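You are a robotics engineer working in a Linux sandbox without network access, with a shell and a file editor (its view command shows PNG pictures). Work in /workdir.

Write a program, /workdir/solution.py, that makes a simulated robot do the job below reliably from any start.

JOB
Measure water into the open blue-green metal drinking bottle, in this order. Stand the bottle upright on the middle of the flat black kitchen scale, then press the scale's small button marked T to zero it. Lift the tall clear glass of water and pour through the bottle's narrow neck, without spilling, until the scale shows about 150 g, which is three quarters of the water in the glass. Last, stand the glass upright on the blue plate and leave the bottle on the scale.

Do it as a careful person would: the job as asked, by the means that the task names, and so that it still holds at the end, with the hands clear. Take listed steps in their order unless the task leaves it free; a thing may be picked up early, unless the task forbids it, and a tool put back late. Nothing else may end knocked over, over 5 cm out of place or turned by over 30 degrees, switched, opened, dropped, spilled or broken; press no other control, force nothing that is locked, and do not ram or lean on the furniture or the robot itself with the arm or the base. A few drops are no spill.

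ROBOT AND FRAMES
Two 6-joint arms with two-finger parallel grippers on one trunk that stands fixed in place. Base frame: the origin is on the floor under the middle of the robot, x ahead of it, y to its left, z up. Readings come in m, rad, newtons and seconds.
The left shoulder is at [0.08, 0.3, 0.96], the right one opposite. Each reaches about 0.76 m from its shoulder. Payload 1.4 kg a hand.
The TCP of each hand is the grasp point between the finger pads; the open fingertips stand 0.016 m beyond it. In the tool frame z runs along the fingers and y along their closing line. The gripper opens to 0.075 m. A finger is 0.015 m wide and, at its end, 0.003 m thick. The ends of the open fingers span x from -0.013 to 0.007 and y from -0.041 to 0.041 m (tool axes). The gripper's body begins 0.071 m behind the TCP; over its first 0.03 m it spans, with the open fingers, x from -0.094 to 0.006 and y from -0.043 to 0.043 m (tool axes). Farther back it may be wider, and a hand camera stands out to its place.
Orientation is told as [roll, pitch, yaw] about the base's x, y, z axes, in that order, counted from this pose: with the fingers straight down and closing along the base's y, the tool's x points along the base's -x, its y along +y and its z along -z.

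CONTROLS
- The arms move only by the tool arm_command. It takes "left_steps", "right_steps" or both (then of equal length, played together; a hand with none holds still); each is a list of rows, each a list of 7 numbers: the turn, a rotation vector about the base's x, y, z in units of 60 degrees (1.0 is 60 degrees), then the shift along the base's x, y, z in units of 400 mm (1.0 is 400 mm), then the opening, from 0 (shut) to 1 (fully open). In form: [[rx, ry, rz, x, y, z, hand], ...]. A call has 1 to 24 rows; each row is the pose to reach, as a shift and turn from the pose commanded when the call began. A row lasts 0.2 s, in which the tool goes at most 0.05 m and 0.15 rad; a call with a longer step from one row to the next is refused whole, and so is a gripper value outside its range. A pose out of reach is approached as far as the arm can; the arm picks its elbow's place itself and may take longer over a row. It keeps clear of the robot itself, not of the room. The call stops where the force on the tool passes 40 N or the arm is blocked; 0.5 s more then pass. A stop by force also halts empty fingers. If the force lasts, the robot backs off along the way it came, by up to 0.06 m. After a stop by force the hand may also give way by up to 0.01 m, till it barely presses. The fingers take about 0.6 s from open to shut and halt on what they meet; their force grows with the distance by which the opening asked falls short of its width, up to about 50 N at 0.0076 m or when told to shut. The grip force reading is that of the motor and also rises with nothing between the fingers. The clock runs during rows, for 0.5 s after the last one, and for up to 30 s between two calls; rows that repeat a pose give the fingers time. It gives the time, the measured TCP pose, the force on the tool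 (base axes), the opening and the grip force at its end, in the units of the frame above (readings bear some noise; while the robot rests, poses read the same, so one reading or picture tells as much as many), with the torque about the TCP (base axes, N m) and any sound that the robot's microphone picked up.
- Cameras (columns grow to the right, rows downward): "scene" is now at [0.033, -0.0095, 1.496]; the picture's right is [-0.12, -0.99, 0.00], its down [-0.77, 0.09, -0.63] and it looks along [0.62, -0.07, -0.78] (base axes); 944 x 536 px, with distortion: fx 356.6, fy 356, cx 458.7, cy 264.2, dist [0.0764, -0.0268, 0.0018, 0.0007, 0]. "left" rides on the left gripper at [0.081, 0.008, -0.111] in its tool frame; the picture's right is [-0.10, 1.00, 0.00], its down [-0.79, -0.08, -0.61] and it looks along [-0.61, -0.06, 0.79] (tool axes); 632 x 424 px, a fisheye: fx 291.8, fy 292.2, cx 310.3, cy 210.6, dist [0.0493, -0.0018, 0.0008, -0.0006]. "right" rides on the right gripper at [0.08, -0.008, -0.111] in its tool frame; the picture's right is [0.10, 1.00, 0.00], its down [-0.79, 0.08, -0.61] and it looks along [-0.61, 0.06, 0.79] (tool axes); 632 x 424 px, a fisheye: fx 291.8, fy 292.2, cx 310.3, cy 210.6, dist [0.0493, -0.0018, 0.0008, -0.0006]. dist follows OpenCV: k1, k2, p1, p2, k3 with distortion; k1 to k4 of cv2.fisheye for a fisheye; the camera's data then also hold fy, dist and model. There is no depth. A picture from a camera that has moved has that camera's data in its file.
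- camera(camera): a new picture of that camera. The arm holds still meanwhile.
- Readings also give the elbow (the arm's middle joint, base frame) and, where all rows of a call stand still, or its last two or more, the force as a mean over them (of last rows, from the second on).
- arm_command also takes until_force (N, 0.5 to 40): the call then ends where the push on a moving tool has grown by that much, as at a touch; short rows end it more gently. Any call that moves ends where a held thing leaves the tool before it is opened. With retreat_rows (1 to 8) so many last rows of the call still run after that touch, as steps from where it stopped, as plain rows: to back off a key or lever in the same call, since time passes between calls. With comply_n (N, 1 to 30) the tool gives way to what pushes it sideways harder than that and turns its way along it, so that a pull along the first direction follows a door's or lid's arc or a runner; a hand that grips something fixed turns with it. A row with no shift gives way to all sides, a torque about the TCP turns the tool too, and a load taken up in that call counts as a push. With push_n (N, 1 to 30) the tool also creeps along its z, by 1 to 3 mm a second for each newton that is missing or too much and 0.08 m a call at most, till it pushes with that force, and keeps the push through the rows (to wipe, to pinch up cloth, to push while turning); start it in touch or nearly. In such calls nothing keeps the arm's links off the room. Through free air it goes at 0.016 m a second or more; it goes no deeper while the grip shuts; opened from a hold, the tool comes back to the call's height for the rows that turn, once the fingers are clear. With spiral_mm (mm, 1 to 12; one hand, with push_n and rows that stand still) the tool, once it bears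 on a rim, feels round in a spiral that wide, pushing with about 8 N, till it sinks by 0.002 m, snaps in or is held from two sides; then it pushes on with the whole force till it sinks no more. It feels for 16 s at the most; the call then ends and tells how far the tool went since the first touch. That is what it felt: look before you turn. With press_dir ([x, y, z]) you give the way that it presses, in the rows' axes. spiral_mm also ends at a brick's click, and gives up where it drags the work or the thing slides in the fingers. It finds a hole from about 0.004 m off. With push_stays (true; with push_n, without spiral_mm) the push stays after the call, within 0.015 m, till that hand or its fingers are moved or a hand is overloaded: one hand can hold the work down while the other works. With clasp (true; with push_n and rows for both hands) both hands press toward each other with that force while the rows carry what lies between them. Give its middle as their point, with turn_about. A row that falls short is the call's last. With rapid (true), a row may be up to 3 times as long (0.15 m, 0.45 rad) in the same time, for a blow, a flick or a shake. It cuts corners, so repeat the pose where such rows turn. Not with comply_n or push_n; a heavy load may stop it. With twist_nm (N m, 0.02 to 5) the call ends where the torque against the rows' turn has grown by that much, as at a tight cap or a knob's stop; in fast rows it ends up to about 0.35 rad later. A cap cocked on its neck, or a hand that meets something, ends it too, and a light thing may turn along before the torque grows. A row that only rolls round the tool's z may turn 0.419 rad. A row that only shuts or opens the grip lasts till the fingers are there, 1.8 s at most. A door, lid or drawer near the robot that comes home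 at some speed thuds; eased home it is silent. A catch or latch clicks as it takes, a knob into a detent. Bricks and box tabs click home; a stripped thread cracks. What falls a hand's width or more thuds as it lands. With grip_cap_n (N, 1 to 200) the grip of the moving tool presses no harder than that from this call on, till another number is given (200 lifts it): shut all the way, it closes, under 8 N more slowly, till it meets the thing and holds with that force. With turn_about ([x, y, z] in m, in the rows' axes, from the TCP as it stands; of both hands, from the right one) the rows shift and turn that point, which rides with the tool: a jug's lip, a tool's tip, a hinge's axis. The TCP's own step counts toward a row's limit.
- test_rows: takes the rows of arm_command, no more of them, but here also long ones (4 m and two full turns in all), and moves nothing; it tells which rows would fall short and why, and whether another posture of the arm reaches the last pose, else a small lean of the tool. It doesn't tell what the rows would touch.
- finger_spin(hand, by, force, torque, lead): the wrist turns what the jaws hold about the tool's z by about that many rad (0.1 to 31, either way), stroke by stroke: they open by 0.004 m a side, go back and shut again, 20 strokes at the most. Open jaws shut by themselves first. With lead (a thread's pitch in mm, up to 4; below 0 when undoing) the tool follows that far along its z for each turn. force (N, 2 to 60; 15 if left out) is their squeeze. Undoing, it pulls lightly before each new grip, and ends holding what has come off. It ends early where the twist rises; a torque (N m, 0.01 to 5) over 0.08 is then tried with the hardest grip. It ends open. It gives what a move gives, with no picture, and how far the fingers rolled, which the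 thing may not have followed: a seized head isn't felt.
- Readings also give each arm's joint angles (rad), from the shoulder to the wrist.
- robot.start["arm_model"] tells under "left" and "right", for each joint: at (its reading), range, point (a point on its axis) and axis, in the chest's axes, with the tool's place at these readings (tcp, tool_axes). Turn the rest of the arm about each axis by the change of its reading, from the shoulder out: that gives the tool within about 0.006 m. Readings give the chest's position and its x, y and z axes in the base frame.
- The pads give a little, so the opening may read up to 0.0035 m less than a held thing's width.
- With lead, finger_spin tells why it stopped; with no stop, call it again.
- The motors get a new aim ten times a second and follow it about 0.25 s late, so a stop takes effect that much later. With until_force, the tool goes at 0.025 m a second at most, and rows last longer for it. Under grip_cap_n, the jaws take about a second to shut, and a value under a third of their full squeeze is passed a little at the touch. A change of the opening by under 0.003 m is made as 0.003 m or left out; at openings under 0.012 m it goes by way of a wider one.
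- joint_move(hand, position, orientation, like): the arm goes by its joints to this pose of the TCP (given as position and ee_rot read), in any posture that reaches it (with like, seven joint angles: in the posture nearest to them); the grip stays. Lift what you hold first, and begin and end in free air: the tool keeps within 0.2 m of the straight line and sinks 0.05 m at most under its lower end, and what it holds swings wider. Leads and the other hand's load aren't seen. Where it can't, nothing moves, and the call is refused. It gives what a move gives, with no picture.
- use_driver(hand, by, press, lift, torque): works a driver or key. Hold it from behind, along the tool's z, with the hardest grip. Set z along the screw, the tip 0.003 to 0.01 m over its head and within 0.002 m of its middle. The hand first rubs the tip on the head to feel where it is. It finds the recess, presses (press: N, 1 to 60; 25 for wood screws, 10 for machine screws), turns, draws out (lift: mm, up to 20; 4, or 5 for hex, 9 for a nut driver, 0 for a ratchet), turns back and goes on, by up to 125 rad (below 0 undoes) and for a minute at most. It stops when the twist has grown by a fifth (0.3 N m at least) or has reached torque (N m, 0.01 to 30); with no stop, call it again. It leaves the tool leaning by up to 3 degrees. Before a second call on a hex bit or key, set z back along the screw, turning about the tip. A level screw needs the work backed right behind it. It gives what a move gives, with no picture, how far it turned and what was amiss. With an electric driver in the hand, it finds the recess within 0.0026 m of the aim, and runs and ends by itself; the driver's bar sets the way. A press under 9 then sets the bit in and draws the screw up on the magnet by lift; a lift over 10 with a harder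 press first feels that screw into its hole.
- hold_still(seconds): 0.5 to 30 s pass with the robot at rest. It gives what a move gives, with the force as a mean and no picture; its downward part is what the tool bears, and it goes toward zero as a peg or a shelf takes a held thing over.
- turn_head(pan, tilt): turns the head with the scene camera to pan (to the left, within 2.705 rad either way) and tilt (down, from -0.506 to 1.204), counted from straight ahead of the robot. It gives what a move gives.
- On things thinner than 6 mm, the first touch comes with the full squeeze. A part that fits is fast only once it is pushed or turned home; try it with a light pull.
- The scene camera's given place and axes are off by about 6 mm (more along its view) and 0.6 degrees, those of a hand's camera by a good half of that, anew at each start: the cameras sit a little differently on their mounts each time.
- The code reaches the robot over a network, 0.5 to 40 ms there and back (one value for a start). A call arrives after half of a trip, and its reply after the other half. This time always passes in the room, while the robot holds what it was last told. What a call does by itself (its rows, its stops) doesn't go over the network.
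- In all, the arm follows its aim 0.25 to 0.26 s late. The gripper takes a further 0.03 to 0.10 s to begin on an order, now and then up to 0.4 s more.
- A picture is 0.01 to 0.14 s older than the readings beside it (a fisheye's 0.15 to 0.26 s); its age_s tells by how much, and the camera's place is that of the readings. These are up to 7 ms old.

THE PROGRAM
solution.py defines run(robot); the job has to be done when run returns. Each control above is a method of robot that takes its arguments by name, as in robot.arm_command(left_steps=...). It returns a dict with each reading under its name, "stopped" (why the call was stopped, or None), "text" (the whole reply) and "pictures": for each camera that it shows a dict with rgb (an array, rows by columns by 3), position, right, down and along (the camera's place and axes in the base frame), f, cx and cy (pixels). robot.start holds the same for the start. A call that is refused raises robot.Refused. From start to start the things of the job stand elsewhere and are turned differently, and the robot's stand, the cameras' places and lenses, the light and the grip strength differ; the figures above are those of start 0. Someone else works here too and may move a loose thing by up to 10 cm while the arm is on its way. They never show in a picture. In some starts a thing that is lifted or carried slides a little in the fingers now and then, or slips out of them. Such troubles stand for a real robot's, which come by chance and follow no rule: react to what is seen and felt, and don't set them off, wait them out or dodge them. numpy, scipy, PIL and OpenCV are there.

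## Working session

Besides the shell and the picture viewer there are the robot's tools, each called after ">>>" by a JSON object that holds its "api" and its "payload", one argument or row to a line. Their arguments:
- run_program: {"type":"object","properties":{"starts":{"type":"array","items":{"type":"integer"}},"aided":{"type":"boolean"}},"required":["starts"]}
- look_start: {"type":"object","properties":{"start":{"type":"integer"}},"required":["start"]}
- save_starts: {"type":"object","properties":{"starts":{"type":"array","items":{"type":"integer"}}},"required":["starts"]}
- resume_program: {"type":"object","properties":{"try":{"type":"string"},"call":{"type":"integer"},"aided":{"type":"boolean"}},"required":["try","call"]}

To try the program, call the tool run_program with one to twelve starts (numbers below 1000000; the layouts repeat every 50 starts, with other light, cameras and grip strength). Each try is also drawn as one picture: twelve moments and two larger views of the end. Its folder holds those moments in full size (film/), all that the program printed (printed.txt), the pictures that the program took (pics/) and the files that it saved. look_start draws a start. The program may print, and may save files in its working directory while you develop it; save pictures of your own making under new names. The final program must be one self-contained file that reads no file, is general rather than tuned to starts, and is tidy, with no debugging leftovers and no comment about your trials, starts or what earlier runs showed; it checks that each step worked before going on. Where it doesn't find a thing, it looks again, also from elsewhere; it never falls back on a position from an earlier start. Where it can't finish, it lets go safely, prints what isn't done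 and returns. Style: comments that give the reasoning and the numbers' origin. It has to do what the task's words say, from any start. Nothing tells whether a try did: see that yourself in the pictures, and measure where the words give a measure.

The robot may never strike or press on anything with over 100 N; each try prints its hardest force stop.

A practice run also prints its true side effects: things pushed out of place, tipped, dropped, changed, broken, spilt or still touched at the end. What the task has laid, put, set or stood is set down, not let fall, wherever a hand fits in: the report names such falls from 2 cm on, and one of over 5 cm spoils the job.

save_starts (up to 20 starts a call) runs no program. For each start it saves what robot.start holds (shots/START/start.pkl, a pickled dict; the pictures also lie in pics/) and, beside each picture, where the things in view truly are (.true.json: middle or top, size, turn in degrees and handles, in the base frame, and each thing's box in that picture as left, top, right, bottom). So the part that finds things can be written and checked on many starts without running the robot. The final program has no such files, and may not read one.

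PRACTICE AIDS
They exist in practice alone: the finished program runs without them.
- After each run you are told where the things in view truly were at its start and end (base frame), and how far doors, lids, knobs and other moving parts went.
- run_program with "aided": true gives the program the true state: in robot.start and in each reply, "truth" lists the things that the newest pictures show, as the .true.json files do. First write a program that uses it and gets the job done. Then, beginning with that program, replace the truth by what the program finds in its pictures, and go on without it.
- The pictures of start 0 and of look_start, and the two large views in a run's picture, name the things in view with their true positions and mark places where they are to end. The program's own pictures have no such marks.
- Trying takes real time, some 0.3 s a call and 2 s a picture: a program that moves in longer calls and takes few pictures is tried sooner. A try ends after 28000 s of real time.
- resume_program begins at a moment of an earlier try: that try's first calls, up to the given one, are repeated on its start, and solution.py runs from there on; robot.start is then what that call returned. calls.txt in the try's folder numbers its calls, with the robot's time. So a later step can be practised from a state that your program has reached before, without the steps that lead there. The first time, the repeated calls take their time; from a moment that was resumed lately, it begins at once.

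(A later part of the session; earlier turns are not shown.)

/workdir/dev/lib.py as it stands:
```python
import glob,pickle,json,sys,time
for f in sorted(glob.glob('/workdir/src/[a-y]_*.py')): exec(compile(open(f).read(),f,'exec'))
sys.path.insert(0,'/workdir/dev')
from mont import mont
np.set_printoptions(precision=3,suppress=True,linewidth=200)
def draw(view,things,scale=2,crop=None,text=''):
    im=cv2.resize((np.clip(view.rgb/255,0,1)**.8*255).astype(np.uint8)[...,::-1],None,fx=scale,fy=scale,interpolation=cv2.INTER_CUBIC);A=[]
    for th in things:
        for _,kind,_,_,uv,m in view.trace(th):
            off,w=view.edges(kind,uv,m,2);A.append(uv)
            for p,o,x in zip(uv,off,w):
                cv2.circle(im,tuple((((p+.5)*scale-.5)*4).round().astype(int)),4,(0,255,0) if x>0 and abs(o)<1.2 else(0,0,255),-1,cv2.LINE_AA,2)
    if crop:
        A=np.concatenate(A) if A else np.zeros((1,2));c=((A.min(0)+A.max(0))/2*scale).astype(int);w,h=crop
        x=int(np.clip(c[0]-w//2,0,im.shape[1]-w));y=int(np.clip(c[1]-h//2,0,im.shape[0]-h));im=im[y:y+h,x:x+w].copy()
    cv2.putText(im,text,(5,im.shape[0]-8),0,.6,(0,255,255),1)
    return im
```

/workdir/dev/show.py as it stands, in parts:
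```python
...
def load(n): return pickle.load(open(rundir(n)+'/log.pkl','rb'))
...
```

>>> {"api": "run_program", "payload": {
  "starts": [0,2],
  "aided": true
}}

```text
start 0: the program ran to its end; ended at 722 s after 607 calls; force stops 0; side effects: none; picture: runs/011_start0/film.png
truly, at the start (base frame, m): drinking bottle middle [0.598, 0.198, 1.007], turned -147.0 degrees; kitchen scale pan top [0.698, 0.05, 0.928], turned -90.0 degrees; kitchen scale tare button middle [0.594, -0.005, 0.929], slid to -0.0 (shut 0.0, open 0.002); tall glass middle [0.583, -0.177, 0.985], turned -112.0 degrees; side plate middle [0.805, -0.14, 0.92], turned -90.0 degrees; dishwasher power button middle [0.477, 0.288, 0.771], slid to -0.0 (shut 0.0, open 0.002); dishwasher program dial middle [0.468, 0.228, 0.777], turned to 0.0 degrees (shut 0.0, open 240.0); steel scourer middle [0.68, -0.3, 0.926]; dishwasher start button middle [0.477, -0.052, 0.771], slid to -0.0 (shut 0.0, open 0.002); mug middle [0.6, -0.618, 0.957], turned -90.0 degrees; top drawer middle [0.686, -0.51, 0.778], slid to 0.0 (shut 0.0, open 0.475); kitchen scale middle [0.68, 0.05, 0.919], turned -90.0 degrees; dish brush middle [0.77, -0.42, 0.93], turned -90.0 degrees; teaspoon middle [0.8, -0.27, 0.917], turned -5.0 degrees; second drawer middle [0.686, -0.51, 0.634], slid to 0.0 (shut 0.0, open 0.475); side plate middle [0.835, 0.31, 0.92], turned -90.0 degrees
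truly, at the end (base frame, m): drinking bottle middle [0.692, 0.041, 1.025], turned -157.0 degrees; kitchen scale pan top [0.698, 0.05, 0.928], turned -90.0 degrees; kitchen scale tare button middle [0.594, -0.005, 0.929], slid to -0.0 (shut 0.0, open 0.002); tall glass middle [0.627, -0.152, 0.985], turned -113.0 degrees; side plate middle [0.805, -0.14, 0.92], turned -90.0 degrees; dishwasher power button middle [0.477, 0.288, 0.771], slid to -0.0 (shut 0.0, open 0.002); dishwasher program dial middle [0.468, 0.228, 0.777], turned to 0.0 degrees (shut 0.0, open 240.0); mug middle [0.6, -0.618, 0.957], turned -90.0 degrees
truly, parts that move: kitchen scale tare button slides from 0 (shut) to 2 (open) mm: -0 at the start, -0 to 1.2 on the way, -0 at the end; dishwasher power button slides from 0 (shut) to 2 (open) mm: -0 at the start, -0 to -0 on the way, -0 at the end; dishwasher program dial turns from 0 (shut) to 240 (open) degrees: 0 at the start, 0 to 0 on the way, 0 at the end; dishwasher start button slides from 0 (shut) to 2 (open) mm: -0 at the start, -0 to -0 on the way, -0 at the end; top drawer slides from 0 (shut) to 475 (open) mm: 0 at the start, 0 to 0 on the way, 0 at the end; second drawer slides from 0 (shut) to 475 (open) mm: 0 at the start, 0 to 0 on the way, 0 at the end; wall cupboard light button slides from 0 (shut) to 2 (open) mm: -0 at the start, -0 to -0 on the way, -0 at the end
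[0.96,0.78] err[ 5.4 8.2 -10.9][0.1 4.5 0.4] bo[-1.8 6. 0.5] sc[-1.8 6.7 0. ]
112 c521 weigh [0.0] sc[-2.6 5.4 0. ]
pick glass yaw off 0 cost 0.2
113 c524 follow [0.87,0.41] gl[-2.8 4.6 0. ]
114 c525 sight [0.96,0.84] err[ 8. 3.7 -13.2][1.9 2.5 0.1] gl[-3. 4.7 0. ] bo[1.3 6.1 0.5]
115 c527 follow [0.91,0.25] gl[-2.8 4.5 0. ]
116 c528 sight [0.93,0.89] err[ 7. 2.7 -12.8][1.8 2.4 0. ] gl[-3. 4.7 0. ] bo[0.7 5.5 0.5]
117 c530 sight [0.93,0.86] err[ 3.4 2.9 -13.2][1.9 2.4 -0. ] gl[-3. 4.7 0. ] bo[-3. 5.2 0.5]
118 c533 sight [0.91,0.84] err[ 4. 2.2 -12.6][1.9 2.3 -0.3] gl[-3. 4.7 0. ] bo[-1.8 4.7 0.5]
119 c535 sight [0.75,0.77] err[ 5.6 2.8 -12. ][1.8 2.6 -0.3] gl[-3. 4.7 0. ] bo[-0.8 5.4 0.5]
120 c537 held [] err[ 5.6 2.8 -12. ][1.8 2.6 -0.3] gl[-2.1 5. -0. ]
c542 STOPPED stopped in row 2 (right hand): the arm was blocked; the commanded pose is now the measured one
Trouble: stopped in row 2 (right hand): the arm was blocked; the commanded pose is now the measured one.
c545 STOPPED stopped in row 2 (right hand): the arm was blocked; the commanded pose is now the measured one
 sank [9, 5, 5, 5, 5, 5, 1, 1, 0, 0]
121 c563 survey [[0.93,0.35],[0.75,0.19],[0.98],[0.87,0.43]] bl[-0.6 5.8 0. ] bo[-1.2 6.1 0.5] gl[-2.8 5.1 0. ]
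watch 0.0
122 c567 sight [0.93,0.78] err[ 4.8 6.4 -11. ][0.2 4.4 0.2] bo[-1.2 6.1 0.5] sc[-1.2 6.9 0. ]
123 c568 weigh [0.0] sc[-2.7 5.4 0. ]
pick glass yaw off 0 cost 0.2
124 c571 follow [0.86,0.39] gl[-2.9 5.1 0. ]
125 c572 sight [0.96,0.86] err[ 8.1 3.4 -14. ][1.9 2.3 0.1] gl[-2.8 5.1 0. ] bo[1.8 6. 0.5]
126 c574 follow [0.81,0.26] gl[-3.1 5.1 0. ]
127 c575 sight [0.93,0.89] err[ 7.2 2.9 -13.2][1.9 2.3 0.5] gl[-2.8 5.1 0. ] bo[-0.3 6. 0.5]
128 c577 sight [0.89,0.89] err[ 4.5 2.1 -13.3][1.9 2.3 -0.2] gl[-2.8 5.1 0. ] bo[-1.4 5.1 0.5]
129 c579 sight [0.81,0.84] err[ 5.3 2.4 -12.7][1.8 2.4 -0.4] gl[-2.8 5.1 0. ] bo[-0.2 5.2 0.5]
130 c581 sight [0.77,0.82] err[ 5.6 2.1 -12.4][1.8 2.6 -0.5] gl[-2.8 5.1 0. ] bo[-0. 4.6 0.5]
131 c584 held [] err[ 5.6 2.1 -12.4][1.8 2.6 -0.5] gl[-1.7 3.9 -0. ]
c588 STOPPED stopped in row 2 (right hand): the arm was blocked; the commanded pose is now the measured one
Trouble: stopped in row 2 (right hand): the arm was blocked; the commanded pose is now the measured one.
c591 STOPPED stopped in row 3 (right hand): the arm was blocked; the commanded pose is now the measured one
 sank [5, 5, 1, 1, 0, 0, 4, 4, 3, 3]
Not done: pour 150 g, stand the glass on the blue plate
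calls 608 wall 1231 began 10:57:10 ended 11:18:35

start 2: the program ran to its end; ended at 208 s after 197 calls; force stops 0; side effects: none; picture: runs/011_start2/film.png
truly, at the start (base frame, m): drinking bottle middle [0.514, 0.194, 1.007], turned 92.0 degrees; kitchen scale pan top [0.598, -0.05, 0.928], turned -90.0 degrees; kitchen scale tare button middle [0.494, -0.105, 0.929], slid to -0.0 (shut 0.0, open 0.002); tall glass middle [0.435, -0.269, 0.985], turned 23.0 degrees; side plate middle [0.705, -0.24, 0.92], turned -90.0 degrees; dishwasher power button middle [0.377, 0.188, 0.771], slid to -0.0 (shut 0.0, open 0.002); dishwasher program dial middle [0.368, 0.128, 0.777], turned to 0.0 degrees (shut 0.0, open 240.0); dishwasher start button middle [0.377, -0.152, 0.771], slid to -0.0 (shut 0.0, open 0.002); steel scourer middle [0.58, -0.4, 0.926]; top drawer middle [0.586, -0.61, 0.778], slid to 0.0 (shut 0.0, open 0.475); mug middle [0.5, -0.718, 0.957], turned -90.0 degrees; kitchen scale middle [0.58, -0.05, 0.919], turned -90.0 degrees; dish brush middle [0.67, -0.52, 0.93], turned -90.0 degrees; teaspoon middle [0.7, -0.37, 0.917], turned -5.0 degrees; side plate middle [0.735, 0.21, 0.92], turned -90.0 degrees; second drawer middle [0.586, -0.61, 0.634], slid to 0.0 (shut 0.0, open 0.475)
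truly, at the end (base frame, m): drinking bottle middle [0.6, -0.053, 1.025], turned 70.0 degrees; kitchen scale pan top [0.598, -0.05, 0.928], turned -90.0 degrees; kitchen scale tare button middle [0.494, -0.105, 0.929], slid to -0.0 (shut 0.0, open 0.002); tall glass middle [0.718, -0.239, 0.991], turned 25.0 degrees; side plate middle [0.705, -0.24, 0.92], turned -90.0 degrees; steel scourer middle [0.58, -0.4, 0.926]; dishwasher power button middle [0.377, 0.188, 0.771], slid to -0.0 (shut 0.0, open 0.002); dishwasher start button middle [0.377, -0.152, 0.771], slid to -0.0 (shut 0.0, open 0.002); mug middle [0.5, -0.718, 0.957], turned -90.0 degrees; dishwasher program dial middle [0.368, 0.128, 0.777], turned to 0.0 degrees (shut 0.0, open 240.0)
truly, parts that move: kitchen scale tare button slides from 0 (shut) to 2 (open) mm: -0 at the start, -0 to 1.9 on the way, -0 at the end; dishwasher power button slides from 0 (shut) to 2 (open) mm: -0 at the start, -0 to -0 on the way, -0 at the end; dishwasher program dial turns from 0 (shut) to 240 (open) degrees: 0 at the start, 0 to 0 on the way, 0 at the end; dishwasher start button slides from 0 (shut) to 2 (open) mm: -0 at the start, -0 to -0 on the way, -0 at the end; top drawer slides from 0 (shut) to 475 (open) mm: 0 at the start, 0 to 0 on the way, 0 at the end; second drawer slides from 0 (shut) to 475 (open) mm: 0 at the start, 0 to 0 on the way, 0 at the end; wall cupboard light button slides from 0 (shut) to 2 (open) mm: -0 at the start, -0 to -0 on the way, -0 at the end
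-4. ][3.5 2. 1.4] bo[-3.4 -10.2 0.5] gl[-1.9 -12.3 -3. ]t19.0/19
 slide (0.67, np.float64(-4.5)) 30 c115 sight [0.66,0.81] err[-10. -14. -5.4][4. 1.1 1.2] bo[-3.4 -10.2 0.5] gl[-1.3 -15.4 -5.6]t42.7/43
31 c119 sight [0.73,0.72] err[-11.4 -11.6 -6.1][4. 0.1 1. ] bo[-3.4 -10.2 0.5] gl[-2. -15.5 -4.5]t57.7/58
 tilt 60.0/59.2 32 c121 weigh [0.0] gl[-1.7 -15.7 -4. ]t59.2/59
 tilt 63.0/62.8 33 c123 weigh [0.0] gl[-2.3 -15. -2.6]t62.8/63
 tilt 65.0/65.0 34 c125 weigh [0.0] gl[-2.5 -15.5 -2.9]t65.0/65
 tilt 67.0/67.3 35 c127 weigh [11.0] gl[-2.1 -16.2 -2.9]t67.3/68
 tilt 69.0/69.1 36 c129 weigh [26.0] gl[-2.2 -16.3 -1.5]t69.1/69
 tilt 71.0/70.9 37 c131 weigh [42.0] gl[-2.5 -16.1 -1.7]t70.9/71
 tilt 73.0/73.2 38 c133 weigh [60.0] gl[-2.7 -15.8 -1.9]t73.2/73
 tilt 75.0/75.5 39 c135 weigh [80.0] gl[-2.4 -16.7 -1.2]t75.5/76
 tilt 77.0/76.7 40 c137 weigh [96.0] gl[-2.7 -16.9 -1.3]t76.7/77
41 c138 sight [0.79,0.74] err[-10.4 -11.1 -6.2][3.7 -0.3 0.6] bo[-3.4 -10.2 0.5] gl[-2.1 -16.2 -1.2]t76.9/77
42 c139 weigh [105.0] gl[-2.1 -16.2 -1.2]t76.9/77
43 c140 weigh [109.0] gl[-2.1 -16.2 -1.2]t76.9/77
44 c141 weigh [113.0] gl[-2.1 -16.2 -1.2]t76.9/77
45 c142 weigh [115.0] gl[-2.1 -16.2 -2.2]t76.9/77
 tilt 79.0/79.1 46 c144 weigh [121.0] gl[-2.7 -16. -0.7]t79.1/79
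47 c145 sight [0.82,0.8] err[-10.4 -11.1 -6.5][3.7 -0.2 0.2] bo[-3.4 -10.2 0.5] gl[-2.8 -16.2 -1. ]t79.1/79
48 c146 weigh [128.0] gl[-1.8 -16.2 -1. ]t79.1/79
49 c147 weigh [129.0] gl[-1.8 -16.2 -1. ]t79.1/79
 tilt 81.0/80.8 50 c149 weigh [136.0] gl[-2.9 -16.1 -1.2]t80.8/81
51 c150 sight [0.84,0.81] err[-10.5 -11.2 -6.2][3.7 -0.3 -0.1] bo[-3.4 -10.2 0.5] gl[-3.2 -16.3 -1. ]t80.8/81
52 c151 weigh [142.0] gl[-3.2 -16.3 -1. ]t80.8/81
53 c152 weigh [143.0] gl[-3.2 -16.3 -1. ]t80.8/81
 tilt 81.7/82.0 54 c154 weigh [145.0] gl[-2.6 -15.7 1.4]t82.0/82
55 c155 sight [0.53,0.8] err[-9.5 -13.3 -7.9][4.1 0.2 -0.4] bo[-3.4 -10.2 0.5] gl[-0.9 -17.2 -0.5]t81.7/82
56 c156 weigh [152.0] gl[-0.9 -17.2 -0.5]t81.7/82
57 c157 weigh [152.0] gl[-0.9 -17.2 -0.5]t81.7/82
58 c164 weigh [151.0] gl[-1.3 -10.3 -13. ]t1.2/2
59 c165 follow [0.65,0.12] bl[-2.8 -11.1 0. ]
60 c170 over [] err[-9.5 -13.3 -7.9][4.1 0.2 -0.4] bl[-2.3 -11.1 0. ] gl[-8.5 -9.5 -12.5]t0.8/1
61 c171 follow [0.69,0.23] bl[-2.4 -11.1 0. ]
 sank [14, 12, 8, 2, -4, -10, -12, -11, -11, -11]
62 c197 survey [[0.83,0.26],[0.96,0.19],[0.94],[0.86,0.26]] bl[-2.6 -11.1 0. ] bo[-3.1 -10.2 0.5] gl[-2.5 -11. 0. ]
Done: the scale shows 151 g.
calls 198 wall 619 began 10:57:11 ended 11:07:58
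```

```bash
cd /workdir && head -52 runs/011_start0/printed.txt | cut -c1-190; echo ......; head -42 runs/011_start2/printed.txt | cut -c1-190
cat > dev/calls.py <<'EOF'
import sys;sys.path.insert(0,'/workdir/dev')
from show import *
def dump(L,a,b,side='right',name='tall glass'):
    for k in range(a,min(b,len(L['calls']))):
        n,kw,r=L['calls'][k]
        if side+'_steps' not in kw: print(k,n,kw.get('camera',''));continue
        row=np.array(kw[side+'_steps'][-1]);T=[t for t in r.get('truth',[]) if t['name']==name]
        print(k,r['clock'],'n',len(kw[side+'_steps']),'d',np.round(row[3:6]*400).astype(int),np.round(row[:3]*60,1),'p',np.round(np.array(r[side+'_position'])*1000).astype(int),'q',np.round(r[side+'_joint angles'],2)[[0,1,3,4,5,6]],'F',np.round(r[side+'_contact_force']).astype(int),r[side+'_opening'],(T[0]['centre'],T[0].get('tilt')) if T else '',(r['stopped'] or '')[15:60])
if __name__=='__main__': dump(load(sys.argv[1]),int(sys.argv[2]),int(sys.argv[3]),*sys.argv[4:])
EOF
sed -i "s|^def rundir(n):.*|def rundir(n):\n    n=str(n).split('s');return glob.glob(f'/workdir/runs/{int(n[0]):03d}_start'+(n[1] if n[1:] else '*'))[0]|" dev/show.py
```

```text
left mount 0.98 [-0.1 -2.1  3. ] [-0.1 -0.1  0.1]
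right mount 0.98 [-2.7  4.3 -0.3] [ 0.  -0.2 -0. ]
0 c10 survey [[0.99,0.15],[0.92,0.17],[0.92,0.47],[0.91,0.38]] bl[-0.6 5.7 0. ] bo[-3.9 5.1 0.5] gl[-3.4 5.4 0. ]
pick bottle yaw off 0 cost 0.0
1 c12 follow [0.98,0.51] bo[-3.8 5. 0.5]
2 c13 sight [0.97] err[ 2.1 2.9 -15. ][-0.6 4.2 1.3] bo[-3.9 5.1 0.5]
3 c15 follow [0.94,0.2] bo[-3.9 5.1 0.5]
4 c16 sight [1.0] err[ 3. 3.5 -17.3][-0.7 4.1 2. ] bo[-3.9 5.1 0.5]
5 c18 sight [1.0] err[ 2.8 3.8 -17.8][-0.9 3.7 2.6] bo[-3.9 5.1 0.5]
6 c20 sight [0.81] err[ 1.9 3.9 -18.4][-1.2 3.3 2.8] bo[-3.9 5.1 0.5]
7 c22 sight [0.65] err[ 1.8 7.3 -14.1][-1.8 2.2 4.3] bo[-3.9 5.1 0.5]
8 c25 held [] err[ 1.8 7.3 -14.1][-1.8 2.2 4.3] bo[-3.9 5.2 -0.5]
9 c29 follow [1.0,0.42] sc[-2.7 5.4 0. ]
10 c34 over [] err[ 1.8 7.3 -14.1][-1.8 2.2 4.3] sc[-2.8 5.5 0. ] bo[-6.2 1.5 2. ]t0.2/2
11 c35 follow [0.81,0.34] sc[-2.7 5.6 0. ]
 sank [29, 22, 14, 4, 3, 3, 2, 2]
12 c51 survey [[0.93,0.35],[0.96,0.19],[0.98],[0.84,0.23]] bl[-0.7 5.6 0. ] bo[-1.5 6.1 0.5] gl[-3.5 5.5 0. ]
press [ 0. 45.  0.] 0.17
13 c54 follow [0.62,0.31] sc[-2.7 5.6 0. ]
14 c59 sight [0.8,0.75] err[ 1.1 20.5 -15.8][2.6 3. 1.1] sc[-2.6 5.4 0. ] bo[-3.9 6.4 0.5]
15 c61 LOST [0.25,0.33] err[ 1.1 20.5 -15.8][2.6 3. 1.1] sc[-2.6 5.4 0. ] bo[-10.5 7.7 0.5]
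Trouble: the left hand does not see the scale where it should be.
16 c69 survey [[0.93,0.33],[0.96,0.19],[1.0],[0.87,0.25]] bl[-0.8 5.6 0. ] bo[-1.9 6. 0.5] gl[-3.4 5.4 0. ]
press [ 0. 45.  0.] 0.17
17 c72 follow [0.7,0.37] sc[-2.8 5.6 0. ]
18 c74 sight [0.77,0.68] err[ 1.9 18.8 -28.2][4.7 4.2 1.1] sc[-2.6 5.4 0. ] bo[-3.5 6. 0.5]
19 c78 LOST [0.31,0.45] err[ 1.9 18.8 -28.2][4.7 4.2 1.1] sc[-2.6 5.4 0. ] bo[11.3 16.5 0.5]
Trouble: the left hand does not see the scale where it should be.
20 c86 survey [[0.93,0.35],[1.0,0.17],[0.98],[0.87,0.25]] bl[-0.2 5.6 0. ] bo[-1.6 6.1 0.5] gl[-3.3 5.4 0. ]
press [ 0. 45.  0.] 0.17
21 c89 follow [0.75,0.34] sc[-2.8 5.6 0. ]
22 c94 sight [0.74,0.78] err[ 5.1 13.7 -13.7][2.7 3.1 0.8] sc[-2.7 5.4 0. ] bo[-3.4 6.2 0.5]
23 c96 sight [0.7,0.57] err[ 4.3 14. -12.5][2.7 3. 0.9] sc[-2.7 5.4 0. ] bo[-4.7 6.1 0.5]
24 c98 sight [0.64,0.53] err[ 2. 13.1 -13.5][2.7 3. 0.6] sc[-2.7 5.4 0. ] bo[-2.5 5.6 0.5]
 sank [3, 2, 2, 11, 5, 2, 2, 1, 1, 0]
watch 0.0
25 c111 sight [0.97,0.81] err[5.5 8.6 -9.7][-0. 4.3 -1.2] bo[-1.6 6.1 0.5] sc[-1.1 6.7 0. ]
26 c112 weigh [0.0] sc[-2.7 5.4 0. ]
pick glass yaw off 0 cost 0.2
27 c114 follow [0.89,0.28] gl[-3.4 5.4 0. ]
28 c115 sight [0.92,0.89] err[ 2.5 1.5 -13.3][1.9 2.2 0.1] gl[-3.3 5.4 0. ] bo[-4.8 6.2 0.5]
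29 c117 follow [0.87,0.39] gl[-3.5 5.4 0. ]
30 c118 sight [1.0,0.87] err[ 7.4 1.7 -12.4][1.8 2.4 0.1] gl[-3.3 5.4 0. ] bo[-0.4 7.3 0.5]
31 c120 sight [0.95,0.87] err[ 7.4 1.8 -11.5][1.7 2.5 0.2] gl[-3.3 5.4 0. ] bo[-0.1 7.3 0.5]
32 c122 sight [0.79,0.9] err[ 4.4 2.7 -11.9][1.7 2.5 0.3] gl[-3.3 5.4 0. ] bo[-3.4 7.1 0.5]
33 c124 sight [0.82,0.87] err[ 4.2 5.3 -11.4][1.6 2.6 0.8] gl[-3.3 5.4 0. ] bo[-5. 7.9 0.5]
34 c127 held [] err[ 4.2 5.3 -11.4][1.6 2.6 0.8] gl[-3.5 6.1 -0. ]
35 c133 follow [0.97] bo[-1.1 6. 0.5]
pour [0. 0.] 5.4
 slide (0.92, np.float64(0.0)) 36 c136 sight [0.77,0.18] err[ 5.4 4.3 -15.5][1.8 3.7 -0.2] bo[-1.6 6.1 0.5] gl[-2.8 5.6 -0.3]t2.1/2
c138 STOPPED stopped in row 6 (right hand): the arm was blocked; the commanded pose is now the measured one
c140 STOPPED stopped in row 4 (right hand): the arm was blocked; the commanded pose is now the measured one
......
left mount 0.97 [-2.  -4.2  1. ] [-0.1 -0.1  0.1]
right mount 0.97 [-2.   0.3  2.5] [-0.1 -0.1  0. ]
0 c10 survey [[0.91,0.28],[0.98,0.21],[0.89,0.55],[0.8,0.34]] bl[-2.3 -11.2 0. ] bo[-3.8 -10.6 0.5] gl[-4.2 -9.8 0. ]
pick bottle yaw off 0 cost 0.0
1 c12 follow [0.89,0.52] bo[-3.9 -10.5 0.5]
2 c13 sight [0.93] err[-9. -1.6 3.5][-0.7 -1.1 -2.2] bo[-3.8 -10.6 0.5]
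3 c16 follow [0.9,0.5] bo[-3.9 -10.5 0.5]
4 c17 sight [0.99] err[-9.8 -3.6 3.5][-0.8 -1.3 -2.9] bo[-3.8 -10.6 0.5]
5 c19 sight [0.95] err[-10.4 -5.4 3.4][-0.7 -1.3 -3.3] bo[-3.8 -10.6 0.5]
6 c21 sight [0.71] err[-12. -6.7 2.8][-0.8 -1.8 -3.7] bo[-3.8 -10.6 0.5]
7 c23 sight [0.53] err[-13.9 -7.3 7.5][-2.3 -2.8 -4.6] bo[-3.8 -10.6 0.5]
8 c28 held [] err[-13.9 -7.3 7.5][-2.3 -2.8 -4.6] bo[-3.9 -10.6 -0.5]
9 c31 follow [0.92,0.37] sc[-3.3 -10.3 0. ]
10 c37 over [] err[-13.9 -7.3 7.5][-2.3 -2.8 -4.6] sc[-3.3 -10.2 0. ] bo[-0.3 -14.4 3.9]t0.4/2
11 c38 follow [0.76,0.33] sc[-3.2 -10.3 0. ]
 sank [22, 16, 11, 8, 5, 4, 4, 4, 4]
12 c55 survey [[0.83,0.27],[0.96,0.17],[0.96],[0.79,0.49]] bl[-2.3 -11.1 0. ] bo[-3.4 -10.2 0.5] gl[-4.3 -9.8 0. ]
press [ 0. 45.  0.] 0.17
13 c58 follow [0.56,0.31] sc[-3.3 -10.6 0. ]
14 c61 sight [0.79,0.65] err[-15.9 -3.9 0.7][-0.6 -0.5 -0.2] sc[-3.2 -10.2 0. ] bo[-4.8 -9.8 0.5]
15 c64 sight [0.68,0.53] err[-15.6 -3.7 0.1][-0.7 -0.5 0. ] sc[-3.2 -10.2 0. ] bo[0.2 -9.5 0.5]
16 c67 sight [0.67,0.5] err[-14.7 -3.5 0.3][-0.8 -0.4 -0.1] sc[-3.2 -10.2 0. ] bo[-0.9 -9.4 0.5]
 sank [26, 20, 20, 6, 3, 1, 2, 1, 1, 0]
watch 0.0
17 c83 sight [0.88,0.74] err[-12.8 -8.1 0.4][-0.8 -1.3 -0.3] bo[-3.4 -10.2 0.5] sc[-3.3 -9.8 0. ]
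18 c84 weigh [0.0] sc[-3.2 -10.2 0. ]
pick glass yaw off 0 cost 0.33
19 c86 follow [0.79,0.37] gl[-4.3 -9.7 0. ]
20 c87 sight [0.96,0.87] err[-3.6 -4.1 2.7][2.7 -1. 0.8] gl[-4.3 -9.8 0. ] bo[ 3.4 -12.2 0.5]
21 c89 follow [0.79,0.36] gl[-4.3 -9.8 0. ]
22 c90 sight [0.93,0.84] err[-3.4 -6. 2.7][2.7 -1.3 0.9] gl[-4.3 -9.8 0. ] bo[ 2. -11. 0.5]
23 c92 sight [0.7,0.89] err[-4.7 -5.9 0.4][2.7 -0.7 1.2] gl[-4.3 -9.8 0. ] bo[-0.1 -10.5 0.5]
24 c94 sight [0.73,0.88] err[-6.9 -6.8 0.3][2.8 -0.8 0.9] gl[-4.3 -9.8 0. ] bo[-1.6 -10.9 0.5]
25 c96 sight [0.64,0.8] err[-6.4 -7.4 0.7][2.8 -0.6 1. ] gl[-4.3 -9.8 0. ] bo[-0.7 -11.4 0.5]
26 c98 held [] err[-6.4 -7.4 0.7][2.8 -0.6 1. ] gl[-4.3 -10.2 0. ]
27 c103 follow [0.98,0.19] bo[-3.2 -10.2 0.5]
pour [ 0. 25.] 0.0
 slide (0.68, np.float64(-1.0)) 28 c108 sight [0.48,0.66] err[-8.3 -14.1 -0.2][2.5 2. 2.1] bo[-3.4 -10.2 0.5] gl[-1.6 -10.5 -1.5]t2.1/2
 slide (0.81, np.float64(0.0)) 29 c111 sight [0.75,0.71] err[-8.3 -16.1 -4. ][3.5 2. 1.4] bo[-3.4 -10.2 0.5] gl[-1.9 -12.3 -3. ]t19.0/19
 slide (0.67, np.float64(-4.5)) 30 c115 sight [0.66,0.81] err[-10. -14. -5.4][4. 1.1 1.2] bo[-3.4 -10.2 0.5] gl[-1.3 -15.4 -5.6]t42.7/43
31 c119 sight [0.73,0.72] err[-11.4 -11.6 -6.1][4. 0.1 1. ] bo[-3.4 -10.2 0.5] gl[-2. -15.5 -4.5]t57.7/58
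 tilt 60.0/59.2 32 c121 weigh [0.0] gl[-1.7 -15.7 -4. ]t59.2/59
```

```bash
cd /workdir && sed -n 53,90p runs/011_start0/printed.txt | cut -c1-150; python3 dev/calls.py 11s0 125 165; python3 dev/calls.py 11s0 536 546; python3 dev/calls.py 11s0 51 112 left x | grep -v camera
```

```text
Trouble: stopped in row 4 (right hand): the arm was blocked; the commanded pose is now the measured one.
 sank [27, 26, 23, 16, 11, 8, 8, 8, 8, 8]
37 c166 survey [[0.93,0.34],[0.94,0.15],[1.0],[0.81,0.28]] bl[-0.6 5.8 0. ] bo[-2. 6. 0.5] gl[-3. 5.1 0. ]
watch 0.0
38 c170 sight [0.98,0.81] err[ 5.7 9.2 -11. ][0.2 4.5 -0.7] bo[-2. 6. 0.5] sc[-1.8 6.8 0. ]
39 c171 weigh [0.0] sc[-2.7 5.4 0. ]
pick glass yaw off 0 cost 0.2
40 c173 follow [0.86,0.39] gl[-3. 5.1 0. ]
41 c174 sight [0.93,0.88] err[ 8.4 1.6 -13.7][1.8 2.2 -0.4] gl[-3. 5.1 0. ] bo[2. 5.2 0.5]
42 c176 follow [0.86,0.54] gl[-3. 5.1 0. ]
43 c177 sight [0.94,0.88] err[ 7.5 2.6 -12.6][1.8 2.4 0.7] gl[-3. 5.1 0. ] bo[-0.8 6.6 0.5]
44 c179 sight [0.96,0.89] err[ 7.3 2.8 -12.1][1.8 2.5 0.7] gl[-3. 5.1 0. ] bo[-1.6 6.7 0.5]
45 c181 sight [0.86,0.88] err[ 4.9 3.5 -12.1][1.7 2.4 0.8] gl[-3. 5.1 0. ] bo[-4. 6.8 0.5]
46 c183 sight [0.65,0.79] err[ 3.1 2.1 -12.7][1.9 2.3 0.2] gl[-3. 5.1 0. ] bo[-4.7 4.8 0.5]
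47 c188 held [] err[ 3.1 2.1 -12.7][1.9 2.3 0.2] gl[-3. 5. -0.]
48 c194 follow [0.97] bo[-1.2 6. 0.5]
pour [0. 0.] 5.31
 slide (0.92, np.float64(-1.0)) 49 c197 sight [0.81,0.22] err[ 5.5 3.9 -16.2][1.9 3.6 -0.2] bo[-2. 6. 0.5] gl[-2.8 6.1 0.7]t1.9/2
c200 STOPPED stopped in row 2 (right hand): the arm was blocked; the commanded pose is now the measured one
c201 STOPPED stopped in row 12 (right hand): the arm was blocked; the commanded pose is now the measured one
Trouble: stopped in row 12 (right hand): the arm was blocked; the commanded pose is now the measured one.
 sank [25, 23, 15, 11, 5, 0, 0, 0, 0, 0]
50 c228 survey [[0.93,0.33],[0.9,0.19],[0.98,0.48],[0.87,0.39]] bl[0.1 6.6 0. ] bo[-1.3 6.1 0.5] gl[-3.6 5.8 0. ]
watch 0.0
51 c232 sight [0.97,0.82] err[ 6.6 9.1 -10.8][0.3 4.6 -0.4] bo[-1.3 6.1 0.5] sc[-1. 6.9 0. ]
52 c233 weigh [0.0] sc[-2.7 5.4 0. ]
pick glass yaw off 0 cost 0.2
53 c235 follow [0.87,0.45] gl[-3.5 5.7 0. ]
54 c236 sight [0.98,0.89] err[ 6.9 2.6 -12.5][1.8 2.3 -0.5] gl[-3.6 5.8 0. ] bo[1. 6. 0.5]
55 c238 follow [0.87,0.47] gl[-3.6 5.7 0. ]
56 c239 sight [0.93,0.85] err[ 6. 4.5 -11.7][1.7 2.5 0.2] gl[-3.6 5.8 0. ] bo[-0.8 6.7 0.5]
57 c241 sight [0.93,0.89] err[ 4.9 5.5 -11.8][1.7 2.6 0.4] gl[-3.6 5.8 0. ] bo[-2.9 7.1 0.5]
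58 c243 sight [0.82,0.86] err[ 5.9 5. -11.1][1.6 2.7 -0.2] gl[-3.6 5.8 0. ] bo[0.1 7.1 0.5]
59 c245 sight [0.76,0.85] err[ 4.6 5.9 -11.3][1.7 2.7 0.1] gl[-3.6 5.8 0. ] bo[-2.4 6. 0.5]
60 c248 held [] err[ 4.6 5.9 -11.3][1.7 2.7 0.1] gl[-3.7 7.4 -0. ]
61 c254 follow [0.96] bo[-1.9 6. 0.5]
pour [0. 0.] 5.56
 slide (0.97, np.float64(0.0)) 62 c257 sight [0.81,0.16] err[ 5.1 4.4 -16.3][1.8 3.8 -0.6] bo[-1.3 6.1 0.5] gl[-3. 5.5 -0.6]t1.9/2
125 144.0 n 1 d [ 1 -2 -1] [ 0.1  0.  -0.8] p [ 576 -177 1028] q [ 0.24  0.22  2.11 -0.66  1.59 -0.03] F [-4  0  0] 0.0749 ([0.583, -0.177, 0.985], 0) 
126 145.7 n 5 d [0 0 0] [0. 0. 0.] p [ 577 -177 1028] q [ 0.24  0.22  2.11 -0.66  1.59 -0.03] F [-3 -1  0] 0.0619 ([0.583, -0.177, 0.985], 0) 
127 camera right
128 146.9 n 2 d [ 0 -1 20] [0.1 0.  0. ] p [ 579 -176 1030] q [ 0.24  0.21  2.07 -0.58  1.59 -0.03] F [ 4  1 -4] 0.0619 ([0.584, -0.177, 0.986], 2) 
129 147.8 n 2 d [-1 -1 20] [ 0.4 -1.2 -0. ] p [ 575 -178 1031] q [ 0.24  0.19  2.06 -0.52  1.59 -0.03] F [ 2  1 -5] 0.0619 ([0.579, -0.178, 0.987], 4) 
130 148.8 n 2 d [ 1  0 20] [ 0.7 -2.6  0. ] p [ 574 -179 1033] q [ 0.24  0.18  2.05 -0.49  1.59 -0.03] F [ 0  0 -8] 0.0619 ([0.576, -0.179, 0.987], 5) 
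131 149.7 n 2 d [ 3  1 20] [ 0.9 -3.3  0. ] p [ 576 -177 1040] q [ 0.24  0.18  2.03 -0.49  1.59 -0.02] F [ 0  0 -6] 0.0619 ([0.579, -0.178, 0.995], 4) 
132 150.6 n 2 d [ 1  0 17] [ 0.7 -3.1 -0.1] p [ 579 -177 1055] q [ 0.24  0.17  2.02 -0.52  1.59 -0.02] F [ 1 -1 -8] 0.0619 ([0.584, -0.177, 1.008], 1) 
133 camera scene
134 152.9 n 8 d [63 50  2] [ 0.1 -0.5  8.4] p [ 642 -131 1070] q [ 0.26  0.42  1.68 -0.47  1.47 -0.02] F [-10  -4  -7] 0.0619 ([0.649, -0.131, 1.024], 2) 
135 154.8 n 7 d [ 49  42 -12] [-2.1  1.5  7.5] p [ 692  -89 1057] q [ 0.27  0.68  1.3  -0.32  1.35 -0.03] F [-15  -4  -7] 0.0619 ([0.698, -0.088, 1.011], 2) 
136 camera right
137 157.3 n 8 d [ 2 -7 51] [-12.   -6.7   0.5] p [ 697  -92 1106] q [ 0.27  0.67  1.12 -0.12  1.31 -0.26] F [-10  -3  -8] 0.0619 ([0.706, -0.097, 1.06], 11) 
138 159.5 n 6 d [-1 -7 34] [-7.8 -5.4 -2.9] p [ 693 -101 1085] q [ 0.28  0.69  1.04  0.08  1.36 -0.4 ] F [ 2  0 -2] 0.0619 ([0.699, -0.111, 1.04], 19) 6 (right hand): the arm was blocked; the comm
139 162.4 n 12 d [-4 13 42] [18.9  0.7 -3.7] p [ 696  -88 1100] q [ 0.29  0.69  1.05 -0.02  1.43 -0.09] F [-5 -2 -8] 0.0616 ([0.702, -0.089, 1.049], 2) 
140 164.2 n 4 d [-6  0 26] [ 3.2 -2.9  3.3] p [ 689  -84 1068] q [ 0.28  0.71  1.07  0.04  1.37 -0.04] F [ 1  0 -3] 0.0616 ([0.69, -0.082, 1.018], 7) 4 (right hand): the arm was blocked; the comm
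141 166.3 n 8 d [-62 -51  -4] [ 0.3 -5.1 -7.6] p [ 629 -132 1043] q [ 0.26  0.41  1.67 -0.3   1.48 -0.05] F [ 7  2 -4] 0.0616 ([0.632, -0.131, 0.987], 4) 
142 168.4 n 8 d [-53 -45  19] [ 2.  -7.1 -6.9] p [ 579 -176 1066] q [ 0.24  0.16  2.02 -0.53  1.57 -0.06] F [ 4  1 -6] 0.0616 ([0.59, -0.175, 1.01], 4) 
143 169.2 n 1 d [-4 -1 -6] [1.4 0.2 0.1] p [ 575 -178 1059] q [ 0.24  0.16  2.06 -0.56  1.57 -0.04] F [10  1 -4] 0.0616 ([0.585, -0.175, 1.004], 4) 
144 169.9 n 1 d [ 1  1 -6] [ 0.2 -0.   0.4] p [ 575 -178 1059] q [ 0.23  0.16  2.06 -0.58  1.57 -0.03] F [ 3  1 -3] 0.0616 ([0.585, -0.175, 1.004], 4) 
145 170.6 n 1 d [ 1  1 -6] [-0.1  0.2  0.3] p [ 574 -178 1058] q [ 0.23  0.16  2.08 -0.6   1.57 -0.03] F [-2  1 -3] 0.0616 ([0.585, -0.175, 1.004], 5) 
146 171.3 n 1 d [ 0  0 -6] [-0.  0.  0.] p [ 574 -178 1054] q [ 0.24  0.16  2.09 -0.62  1.57 -0.03] F [ 2  1 -1] 0.0616 ([0.584, -0.175, 1.001], 5) 
147 172.1 n 1 d [ 2  1 -6] [-0.3  1.   0.3] p [ 574 -176 1048] q [ 0.24  0.18  2.09 -0.63  1.56 -0.03] F [ 0 -1 -5] 0.0616 ([0.585, -0.174, 0.994], 4) 
148 172.8 n 1 d [ 1 -1 -6] [-0.4  0.3 -0.2] p [ 576 -177 1043] q [ 0.23  0.19  2.09 -0.63  1.56 -0.03] F [-5  0 -3] 0.0616 ([0.585, -0.174, 0.99], 4) 
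149 173.6 n 1 d [ 0  0 -6] [-0.3 -0.  -0.1] p [ 576 -177 1040] q [ 0.23  0.19  2.1  -0.65  1.56 -0.03] F [2 1 0] 0.0616 ([0.585, -0.175, 0.987], 4) 
150 174.3 n 1 d [ 0  0 -6] [ 0.   0.1 -0.1] p [ 576 -177 1040] q [ 0.23  0.2   2.11 -0.68  1.56 -0.03] F [-3  0 -1] 0.0616 ([0.587, -0.175, 0.987], 5) 
151 175.0 n 1 d [ 0  0 -6] [-0.2  1.2 -0. ] p [ 576 -176 1040] q [ 0.24  0.2   2.11 -0.68  1.56 -0.03] F [ 1  1 -1] 0.0616 ([0.587, -0.175, 0.987], 5) 
152 175.7 n 1 d [ 0  0 -6] [-0.  0.  0.] p [ 576 -175 1040] q [ 0.24  0.2   2.12 -0.7   1.57 -0.03] F [-2 -2  0] 0.0616 ([0.588, -0.175, 0.987], 6) 
153 176.4 n 1 d [ 0  0 -6] [-0.  0.  0.] p [ 578 -176 1040] q [ 0.24  0.21  2.13 -0.74  1.57 -0.03] F [ 0 -1  1] 0.0616 ([0.59, -0.174, 0.988], 7) 
154 178.1 n 5 d [0 0 0] [0. 0. 0.] p [ 580 -175 1055] q [ 0.24  0.21  2.13 -0.8   1.56 -0.03] F [-1  0  0] 0.0745 ([0.602, -0.173, 0.985], 0) 
155 179.7 n 5 d [-48 -12  10] [0. 0. 0.] p [ 536 -186 1070] q [ 0.24  0.03  2.3  -0.8   1.56 -0.03] F [5 2 0] 0.0745 ([0.602, -0.173, 0.985], 0) 
156 181.2 n 5 d [-48 -12   6] [-0.2  0.9  0.1] p [ 488 -197 1080] q [ 0.24 -0.19  2.45 -0.75  1.57 -0.04] F [4 2 0] 0.0745 ([0.602, -0.173, 0.985], 0) 
157 182.3 n 3 d [-25  -6  -1] [-0.2  1.5  0.2] p [ 464 -204 1080] q [ 0.23 -0.31  2.51 -0.66  1.57 -0.03] F [3 2 1] 0.0745 ([0.602, -0.173, 0.985], 0) 
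158 185.2 n 12 d [-218 -201   16] [  2.5  23.4 -38.8] p [ 244 -407 1090] q [-0.66 -1.04  2.32  0.7   1.37 -0.11] F [-1 -2 -4] 0.0745 ([0.602, -0.173, 0.985], 0) 
159 arm_command 
160 arm_command 
161 arm_command 
162 arm_command 
163 arm_command 
164 arm_command 
536 632.2 n 5 d [0 0 0] [0. 0. 0.] p [ 633 -150 1027] q [ 0.26  0.42  1.82 -0.57  1.57 -0.03] F [-4 -1  0] 0.0612 ([0.639, -0.151, 0.985], 0) 
537 camera right
538 633.4 n 2 d [ 0  0 20] [0.  0.  0.1] p [ 634 -150 1030] q [ 0.26  0.42  1.78 -0.49  1.57 -0.03] F [-1 -1 -4] 0.0612 ([0.639, -0.151, 0.986], 2) 
539 634.4 n 2 d [-1 -1 20] [ 0.3 -1.3  0.2] p [ 633 -150 1031] q [ 0.26  0.41  1.76 -0.45  1.57 -0.03] F [ 2  1 -6] 0.0612 ([0.637, -0.151, 0.986], 3) 
540 635.3 n 2 d [ 0 -1 20] [ 0.6 -2.2 -0. ] p [ 631 -152 1032] q [ 0.26  0.4   1.75 -0.41  1.57 -0.03] F [ 2  1 -6] 0.0612 ([0.633, -0.152, 0.987], 5) 
541 636.2 n 2 d [ 2  1 20] [ 0.8 -3.2 -0. ] p [ 630 -150 1033] q [ 0.26  0.4   1.75 -0.4   1.56 -0.03] F [ 1  1 -8] 0.0612 ([0.633, -0.151, 0.987], 5) 
542 637.7 n 2 d [ 3  0 19] [ 0.8 -3.3 -0.3] p [ 630 -150 1030] q [ 0.26  0.4   1.74 -0.38  1.57 -0.03] F [-1  0  0] 0.0616 ([0.632, -0.152, 0.987], 5) 2 (right hand): the arm was blocked; the comm
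543 639.0 n 4 d [ 3  0 27] [ 1.3 -5.1  0.1] p [ 630 -151 1031] q [ 0.26  0.4   1.75 -0.4   1.57 -0.03] F [ 0  1 -3] 0.0612 ([0.633, -0.152, 0.987], 5) 
544 640.1 n 3 d [ 3  1 26] [ 1.2 -4.4  0.1] p [ 633 -150 1039] q [ 0.26  0.4   1.75 -0.44  1.57 -0.03] F [ 0  0 -4] 0.0612 ([0.636, -0.15, 0.994], 3) 
545 641.6 n 2 d [ 0  0 18] [ 0.7 -2.5 -0.1] p [ 630 -151 1030] q [ 0.26  0.41  1.75 -0.41  1.57 -0.03] F [ 0  0 -1] 0.0616 ([0.633, -0.151, 0.987], 4) 2 (right hand): the arm was blocked; the comm
52 60.2 n 12 d [ 178 -238  -41] [ -1.   13.  -36.1] p [ 424  157 1051] q [ 0.43 -0.18  1.96  0.43  1.73  0.09] F [-1  0  0] 0.0  
53 62.1 n 7 d [  99 -125  -23] [  4.3   7.3 -19.4] p [ 524   32 1032] q [ 0.52  0.48  1.18  0.66  1.55 -0.07] F [-6  5 -4] 0.0  
55 64.3 n 7 d [ 60 -34 -14] [1.4 1.2 0.1] p [ 584   -2 1026] q [ 0.52  0.94  0.43  0.97  1.55 -0.08] F [-9  5 -4] 0.0  
56 65.2 n 2 d [ 1  0 -8] [1.2 1.4 0.4] p [ 579    1 1003] q [ 0.52  1.02  0.32  1.06  1.55 -0.08] F [-3  2 -2] 0.0  
57 66.1 n 2 d [ 6 -3 15] [-0.6 -2.5  0.6] p [ 583   -1 1006] q [ 0.53  1.05  0.27  1.07  1.57 -0.08] F [ 4 -1 -3] 0.0  
58 66.8 n 2 d [ 2 -1 12] [-1.1 -1.1  0.1] p [ 586   -3 1014] q [ 0.53  1.04  0.27  1.05  1.57 -0.08] F [ 2  0 -1] 0.0  
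60 68.5 n 4 d [  7 -10 -25] [-3.6 -2.5  3.2] p [593 -13 993] q [ 0.54  0.85  0.76  0.67  1.6  -0.02] F [11 -6  2] 0.0  
62 70.7 n 5 d [0 0 0] [0. 0. 0.] p [593 -12 989] q [ 0.54  0.85  0.78  0.66  1.6  -0.02] F [ 6 -3  2] 0.0749  
63 72.2 n 5 d [-43  23  10] [0. 0. 0.] p [549  10 999] q [ 0.55  0.58  1.19  0.52  1.61 -0.01] F [ 7 -4  1] 0.0749  
64 73.8 n 5 d [-43  24  10] [-0.  -0.1  0.1] p [ 507   34 1011] q [ 0.55  0.37  1.45  0.47  1.61 -0.01] F [ 5 -2  2] 0.0749  
65 74.9 n 3 d [-19  11   2] [0.1 0.1 0.1] p [ 488   45 1015] q [ 0.55  0.28  1.56  0.45  1.61 -0.01] F [ 4 -3  1] 0.0749  
66 77.8 n 12 d [-165  244   58] [ -0.8 -14.8  39.3] p [ 324  287 1081] q [ 0.3  -0.76  2.26  0.57  2.02  0.17] F [1 0 0] 0.0749  
67 79.3 n 5 d [-69  93  15] [-4.  -5.4 14.8] p [ 254  382 1096] q [-0.37 -1.06  2.3   0.7   1.62  0.05] F [-1  2 -1] 0.0749  
68 turn_head 
70 84.4 n 12 d [ 173 -241  -45] [ -1.   16.2 -36.2] p [ 425  142 1049] q [ 0.48 -0.13  1.9   0.48  1.79  0.2 ] F [-3  3 -3] 0.0  
71 86.3 n 7 d [ 105 -122  -19] [  1.8   2.9 -20.2] p [ 531   21 1034] q [0.53 0.48 1.21 0.58 1.56 0.  ] F [-9  6 -4] 0.0  
73 88.7 n 8 d [ 61 -34 -14] [ 1.8 -0.1  0.3] p [ 592  -14 1021] q [ 0.54  0.94  0.47  0.88  1.58 -0.01] F [-13   6  -5] 0.0  
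75 90.0 n 2 d [ -1   2 -19] [-0.7 -2.5  0.3] p [591 -12 984] q [ 0.54  0.83  0.83  0.63  1.6  -0.02] F [12 -8  3] 0.0  
76 91.0 n 2 d [ 0  0 18] [-1.5 -2.1 -0.1] p [ 592  -12 1005] q [ 0.54  0.78  0.87  0.58  1.6  -0.02] F [10 -6  2] 0.0  
77 91.7 n 1 d [-1  0 -3] [0.  0.9 0. ] p [ 590  -12 1006] q [ 0.54  0.78  0.87  0.6   1.6  -0.02] F [-4  3 -3] 0.0  
79 94.0 n 5 d [0 0 0] [0. 0. 0.] p [ 591  -13 1010] q [ 0.54  0.78  0.86  0.6   1.59 -0.01] F [0 0 0] 0.0749  
80 95.5 n 5 d [-43  24  10] [0. 0. 0.] p [ 548   11 1013] q [ 0.54  0.54  1.22  0.49  1.59 -0.01] F [ 5 -3  2] 0.0749  
81 97.0 n 5 d [-42  24  14] [-0.3 -0.6  0. ] p [ 507   36 1029] q [ 0.54  0.33  1.48  0.43  1.59 -0.01] F [ 6 -4  2] 0.0749  
82 98.1 n 3 d [-21  11   5] [-0.1 -0.1  0. ] p [ 486   47 1034] q [ 0.55  0.23  1.58  0.42  1.6  -0.01] F [ 8 -5  3] 0.0749  
83 101.0 n 12 d [-165  244   54] [ -0.4 -14.4  39.8] p [ 321  289 1096] q [ 0.31 -0.8   2.26  0.56  2.03  0.15] F [ 1 -1  2] 0.0749  
84 102.6 n 5 d [-67  93  13] [-6.3 -4.5 15.2] p [ 254  383 1108] q [-0.43 -1.05  2.27  0.7   1.55  0.07] F [1 1 0] 0.0749  
85 turn_head 
87 108.1 n 12 d [ 173 -241  -44] [ -1.   17.8 -36.3] p [ 425  144 1061] q [ 0.46 -0.13  1.85  0.53  1.78  0.22] F [-3  2 -3] 0.0  
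88 110.0 n 7 d [ 104 -122  -19] [  1.6   0.3 -21.1] p [ 529   22 1046] q [0.53 0.44 1.25 0.55 1.55 0.01] F [-6  4 -3] 0.0  
90 112.4 n 8 d [ 62 -34 -14] [ 2.5 -0.8  0.2] p [ 591  -14 1029] q [ 0.54  0.88  0.57  0.81  1.58 -0.01] F [-12   7  -4] 0.0  
91 113.1 n 1 d [0 2 3] [-0.  -0.9  0.4] p [ 592  -12 1017] q [ 0.54  0.88  0.62  0.79  1.59 -0.02] F [ 9 -5  2] 0.0  
92 114.1 n 2 d [-1  0 15] [-0.9 -1.6  0.4] p [ 592  -11 1038] q [ 0.54  0.84  0.64  0.76  1.6  -0.02] F [12 -7  6] 0.0  
93 114.8 n 1 d [-1 -1 -6] [ 0.1  1.  -0.1] p [ 590  -12 1035] q [ 0.54  0.83  0.65  0.76  1.6  -0.02] F [10 -5  4] 0.0  
95 116.7 n 5 d [ -5   2 -47] [1.1 2.5 0. ] p [586 -10 989] q [ 0.54  0.79  0.88  0.62  1.6  -0.01] F [ 4 -3  1] 0.0  
97 118.0 n 2 d [  1   0 -14] [-0.   0.  -0.2] p [586  -8 971] q [ 0.54  0.79  0.95  0.56  1.59 -0.01] F [13 -7  3] 0.0  
99 119.1 n 1 d [ 2  1 -4] [-0.1 -0.5  0.1] p [587  -9 968] q [ 0.54  0.78  0.98  0.52  1.59 -0.01] F [11 -7  4] 0.0  
100 119.8 n 1 d [ 0  2 -4] [0.3 0.1 0.3] p [586  -9 962] q [ 0.54  0.78  1.    0.51  1.59 -0.01] F [ 7 -4  2] 0.0  
101 120.5 n 1 d [ 1  2 -4] [ 0.1 -0.2  0.2] p [588  -7 959] q [ 0.53  0.78  1.01  0.5   1.6  -0.01] F [ 6 -4  1] 0.0  
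102 121.2 n 1 d [ 0  0 -4] [-0.2 -0.  -0.1] p [589  -8 959] q [ 0.53  0.78  1.03  0.47  1.6  -0.01] F [ 5 -4  1] 0.0  
103 121.9 n 1 d [-1  0 -4] [ 0.2  0.5 -0.1] p [590  -9 958] q [ 0.53  0.78  1.03  0.46  1.59 -0.01] F [-2  1 -1] 0.0  
104 122.6 n 1 d [ 0  0 -4] [0. 0. 0.] p [591  -9 958] q [ 0.53  0.78  1.04  0.45  1.59 -0.01] F [ 4 -4  2] 0.0  
105 123.4 n 1 d [ 0  0 -4] [0. 0. 0.] p [594 -10 957] q [ 0.53  0.78  1.05  0.42  1.59 -0.01] F [ 7 -4  3] 0.0  
106 124.9 n 5 d [-6  3 50] [1.2 1.9 0.1] p [ 581   -3 1006] q [ 0.53  0.79  0.81  0.71  1.59 -0.01] F [-9  6 -4] 0.0  
107 126.2 n 4 d [-63  35  41] [-0.4 -0.8  0.3] p [ 519   33 1035] q [ 0.54  0.45  1.22  0.64  1.6  -0.01] F [ 6 -4  3] 0.0  
108 129.1 n 12 d [29 21 31] [-43.9  19.8  18.4] p [ 549   52 1066] q [0.29 0.44 1.32 0.42 1.14 0.71] F [ 4 -1  1] 0.0  
109 131.2 n 8 d [13 13 19] [-30.8  10.8   8.7] p [ 563   65 1087] q [ 0.2   0.39  1.61 -0.12  0.94  1.34] F [ 5 -2  1] 0.0  
110 132.0 n 1 d [-2  0 -1] [-0.9  0.  -3. ] p [ 558   67 1090] q [ 0.18  0.4   1.61 -0.11  0.87  1.34] F [-9  1 -3] 0.0  
```

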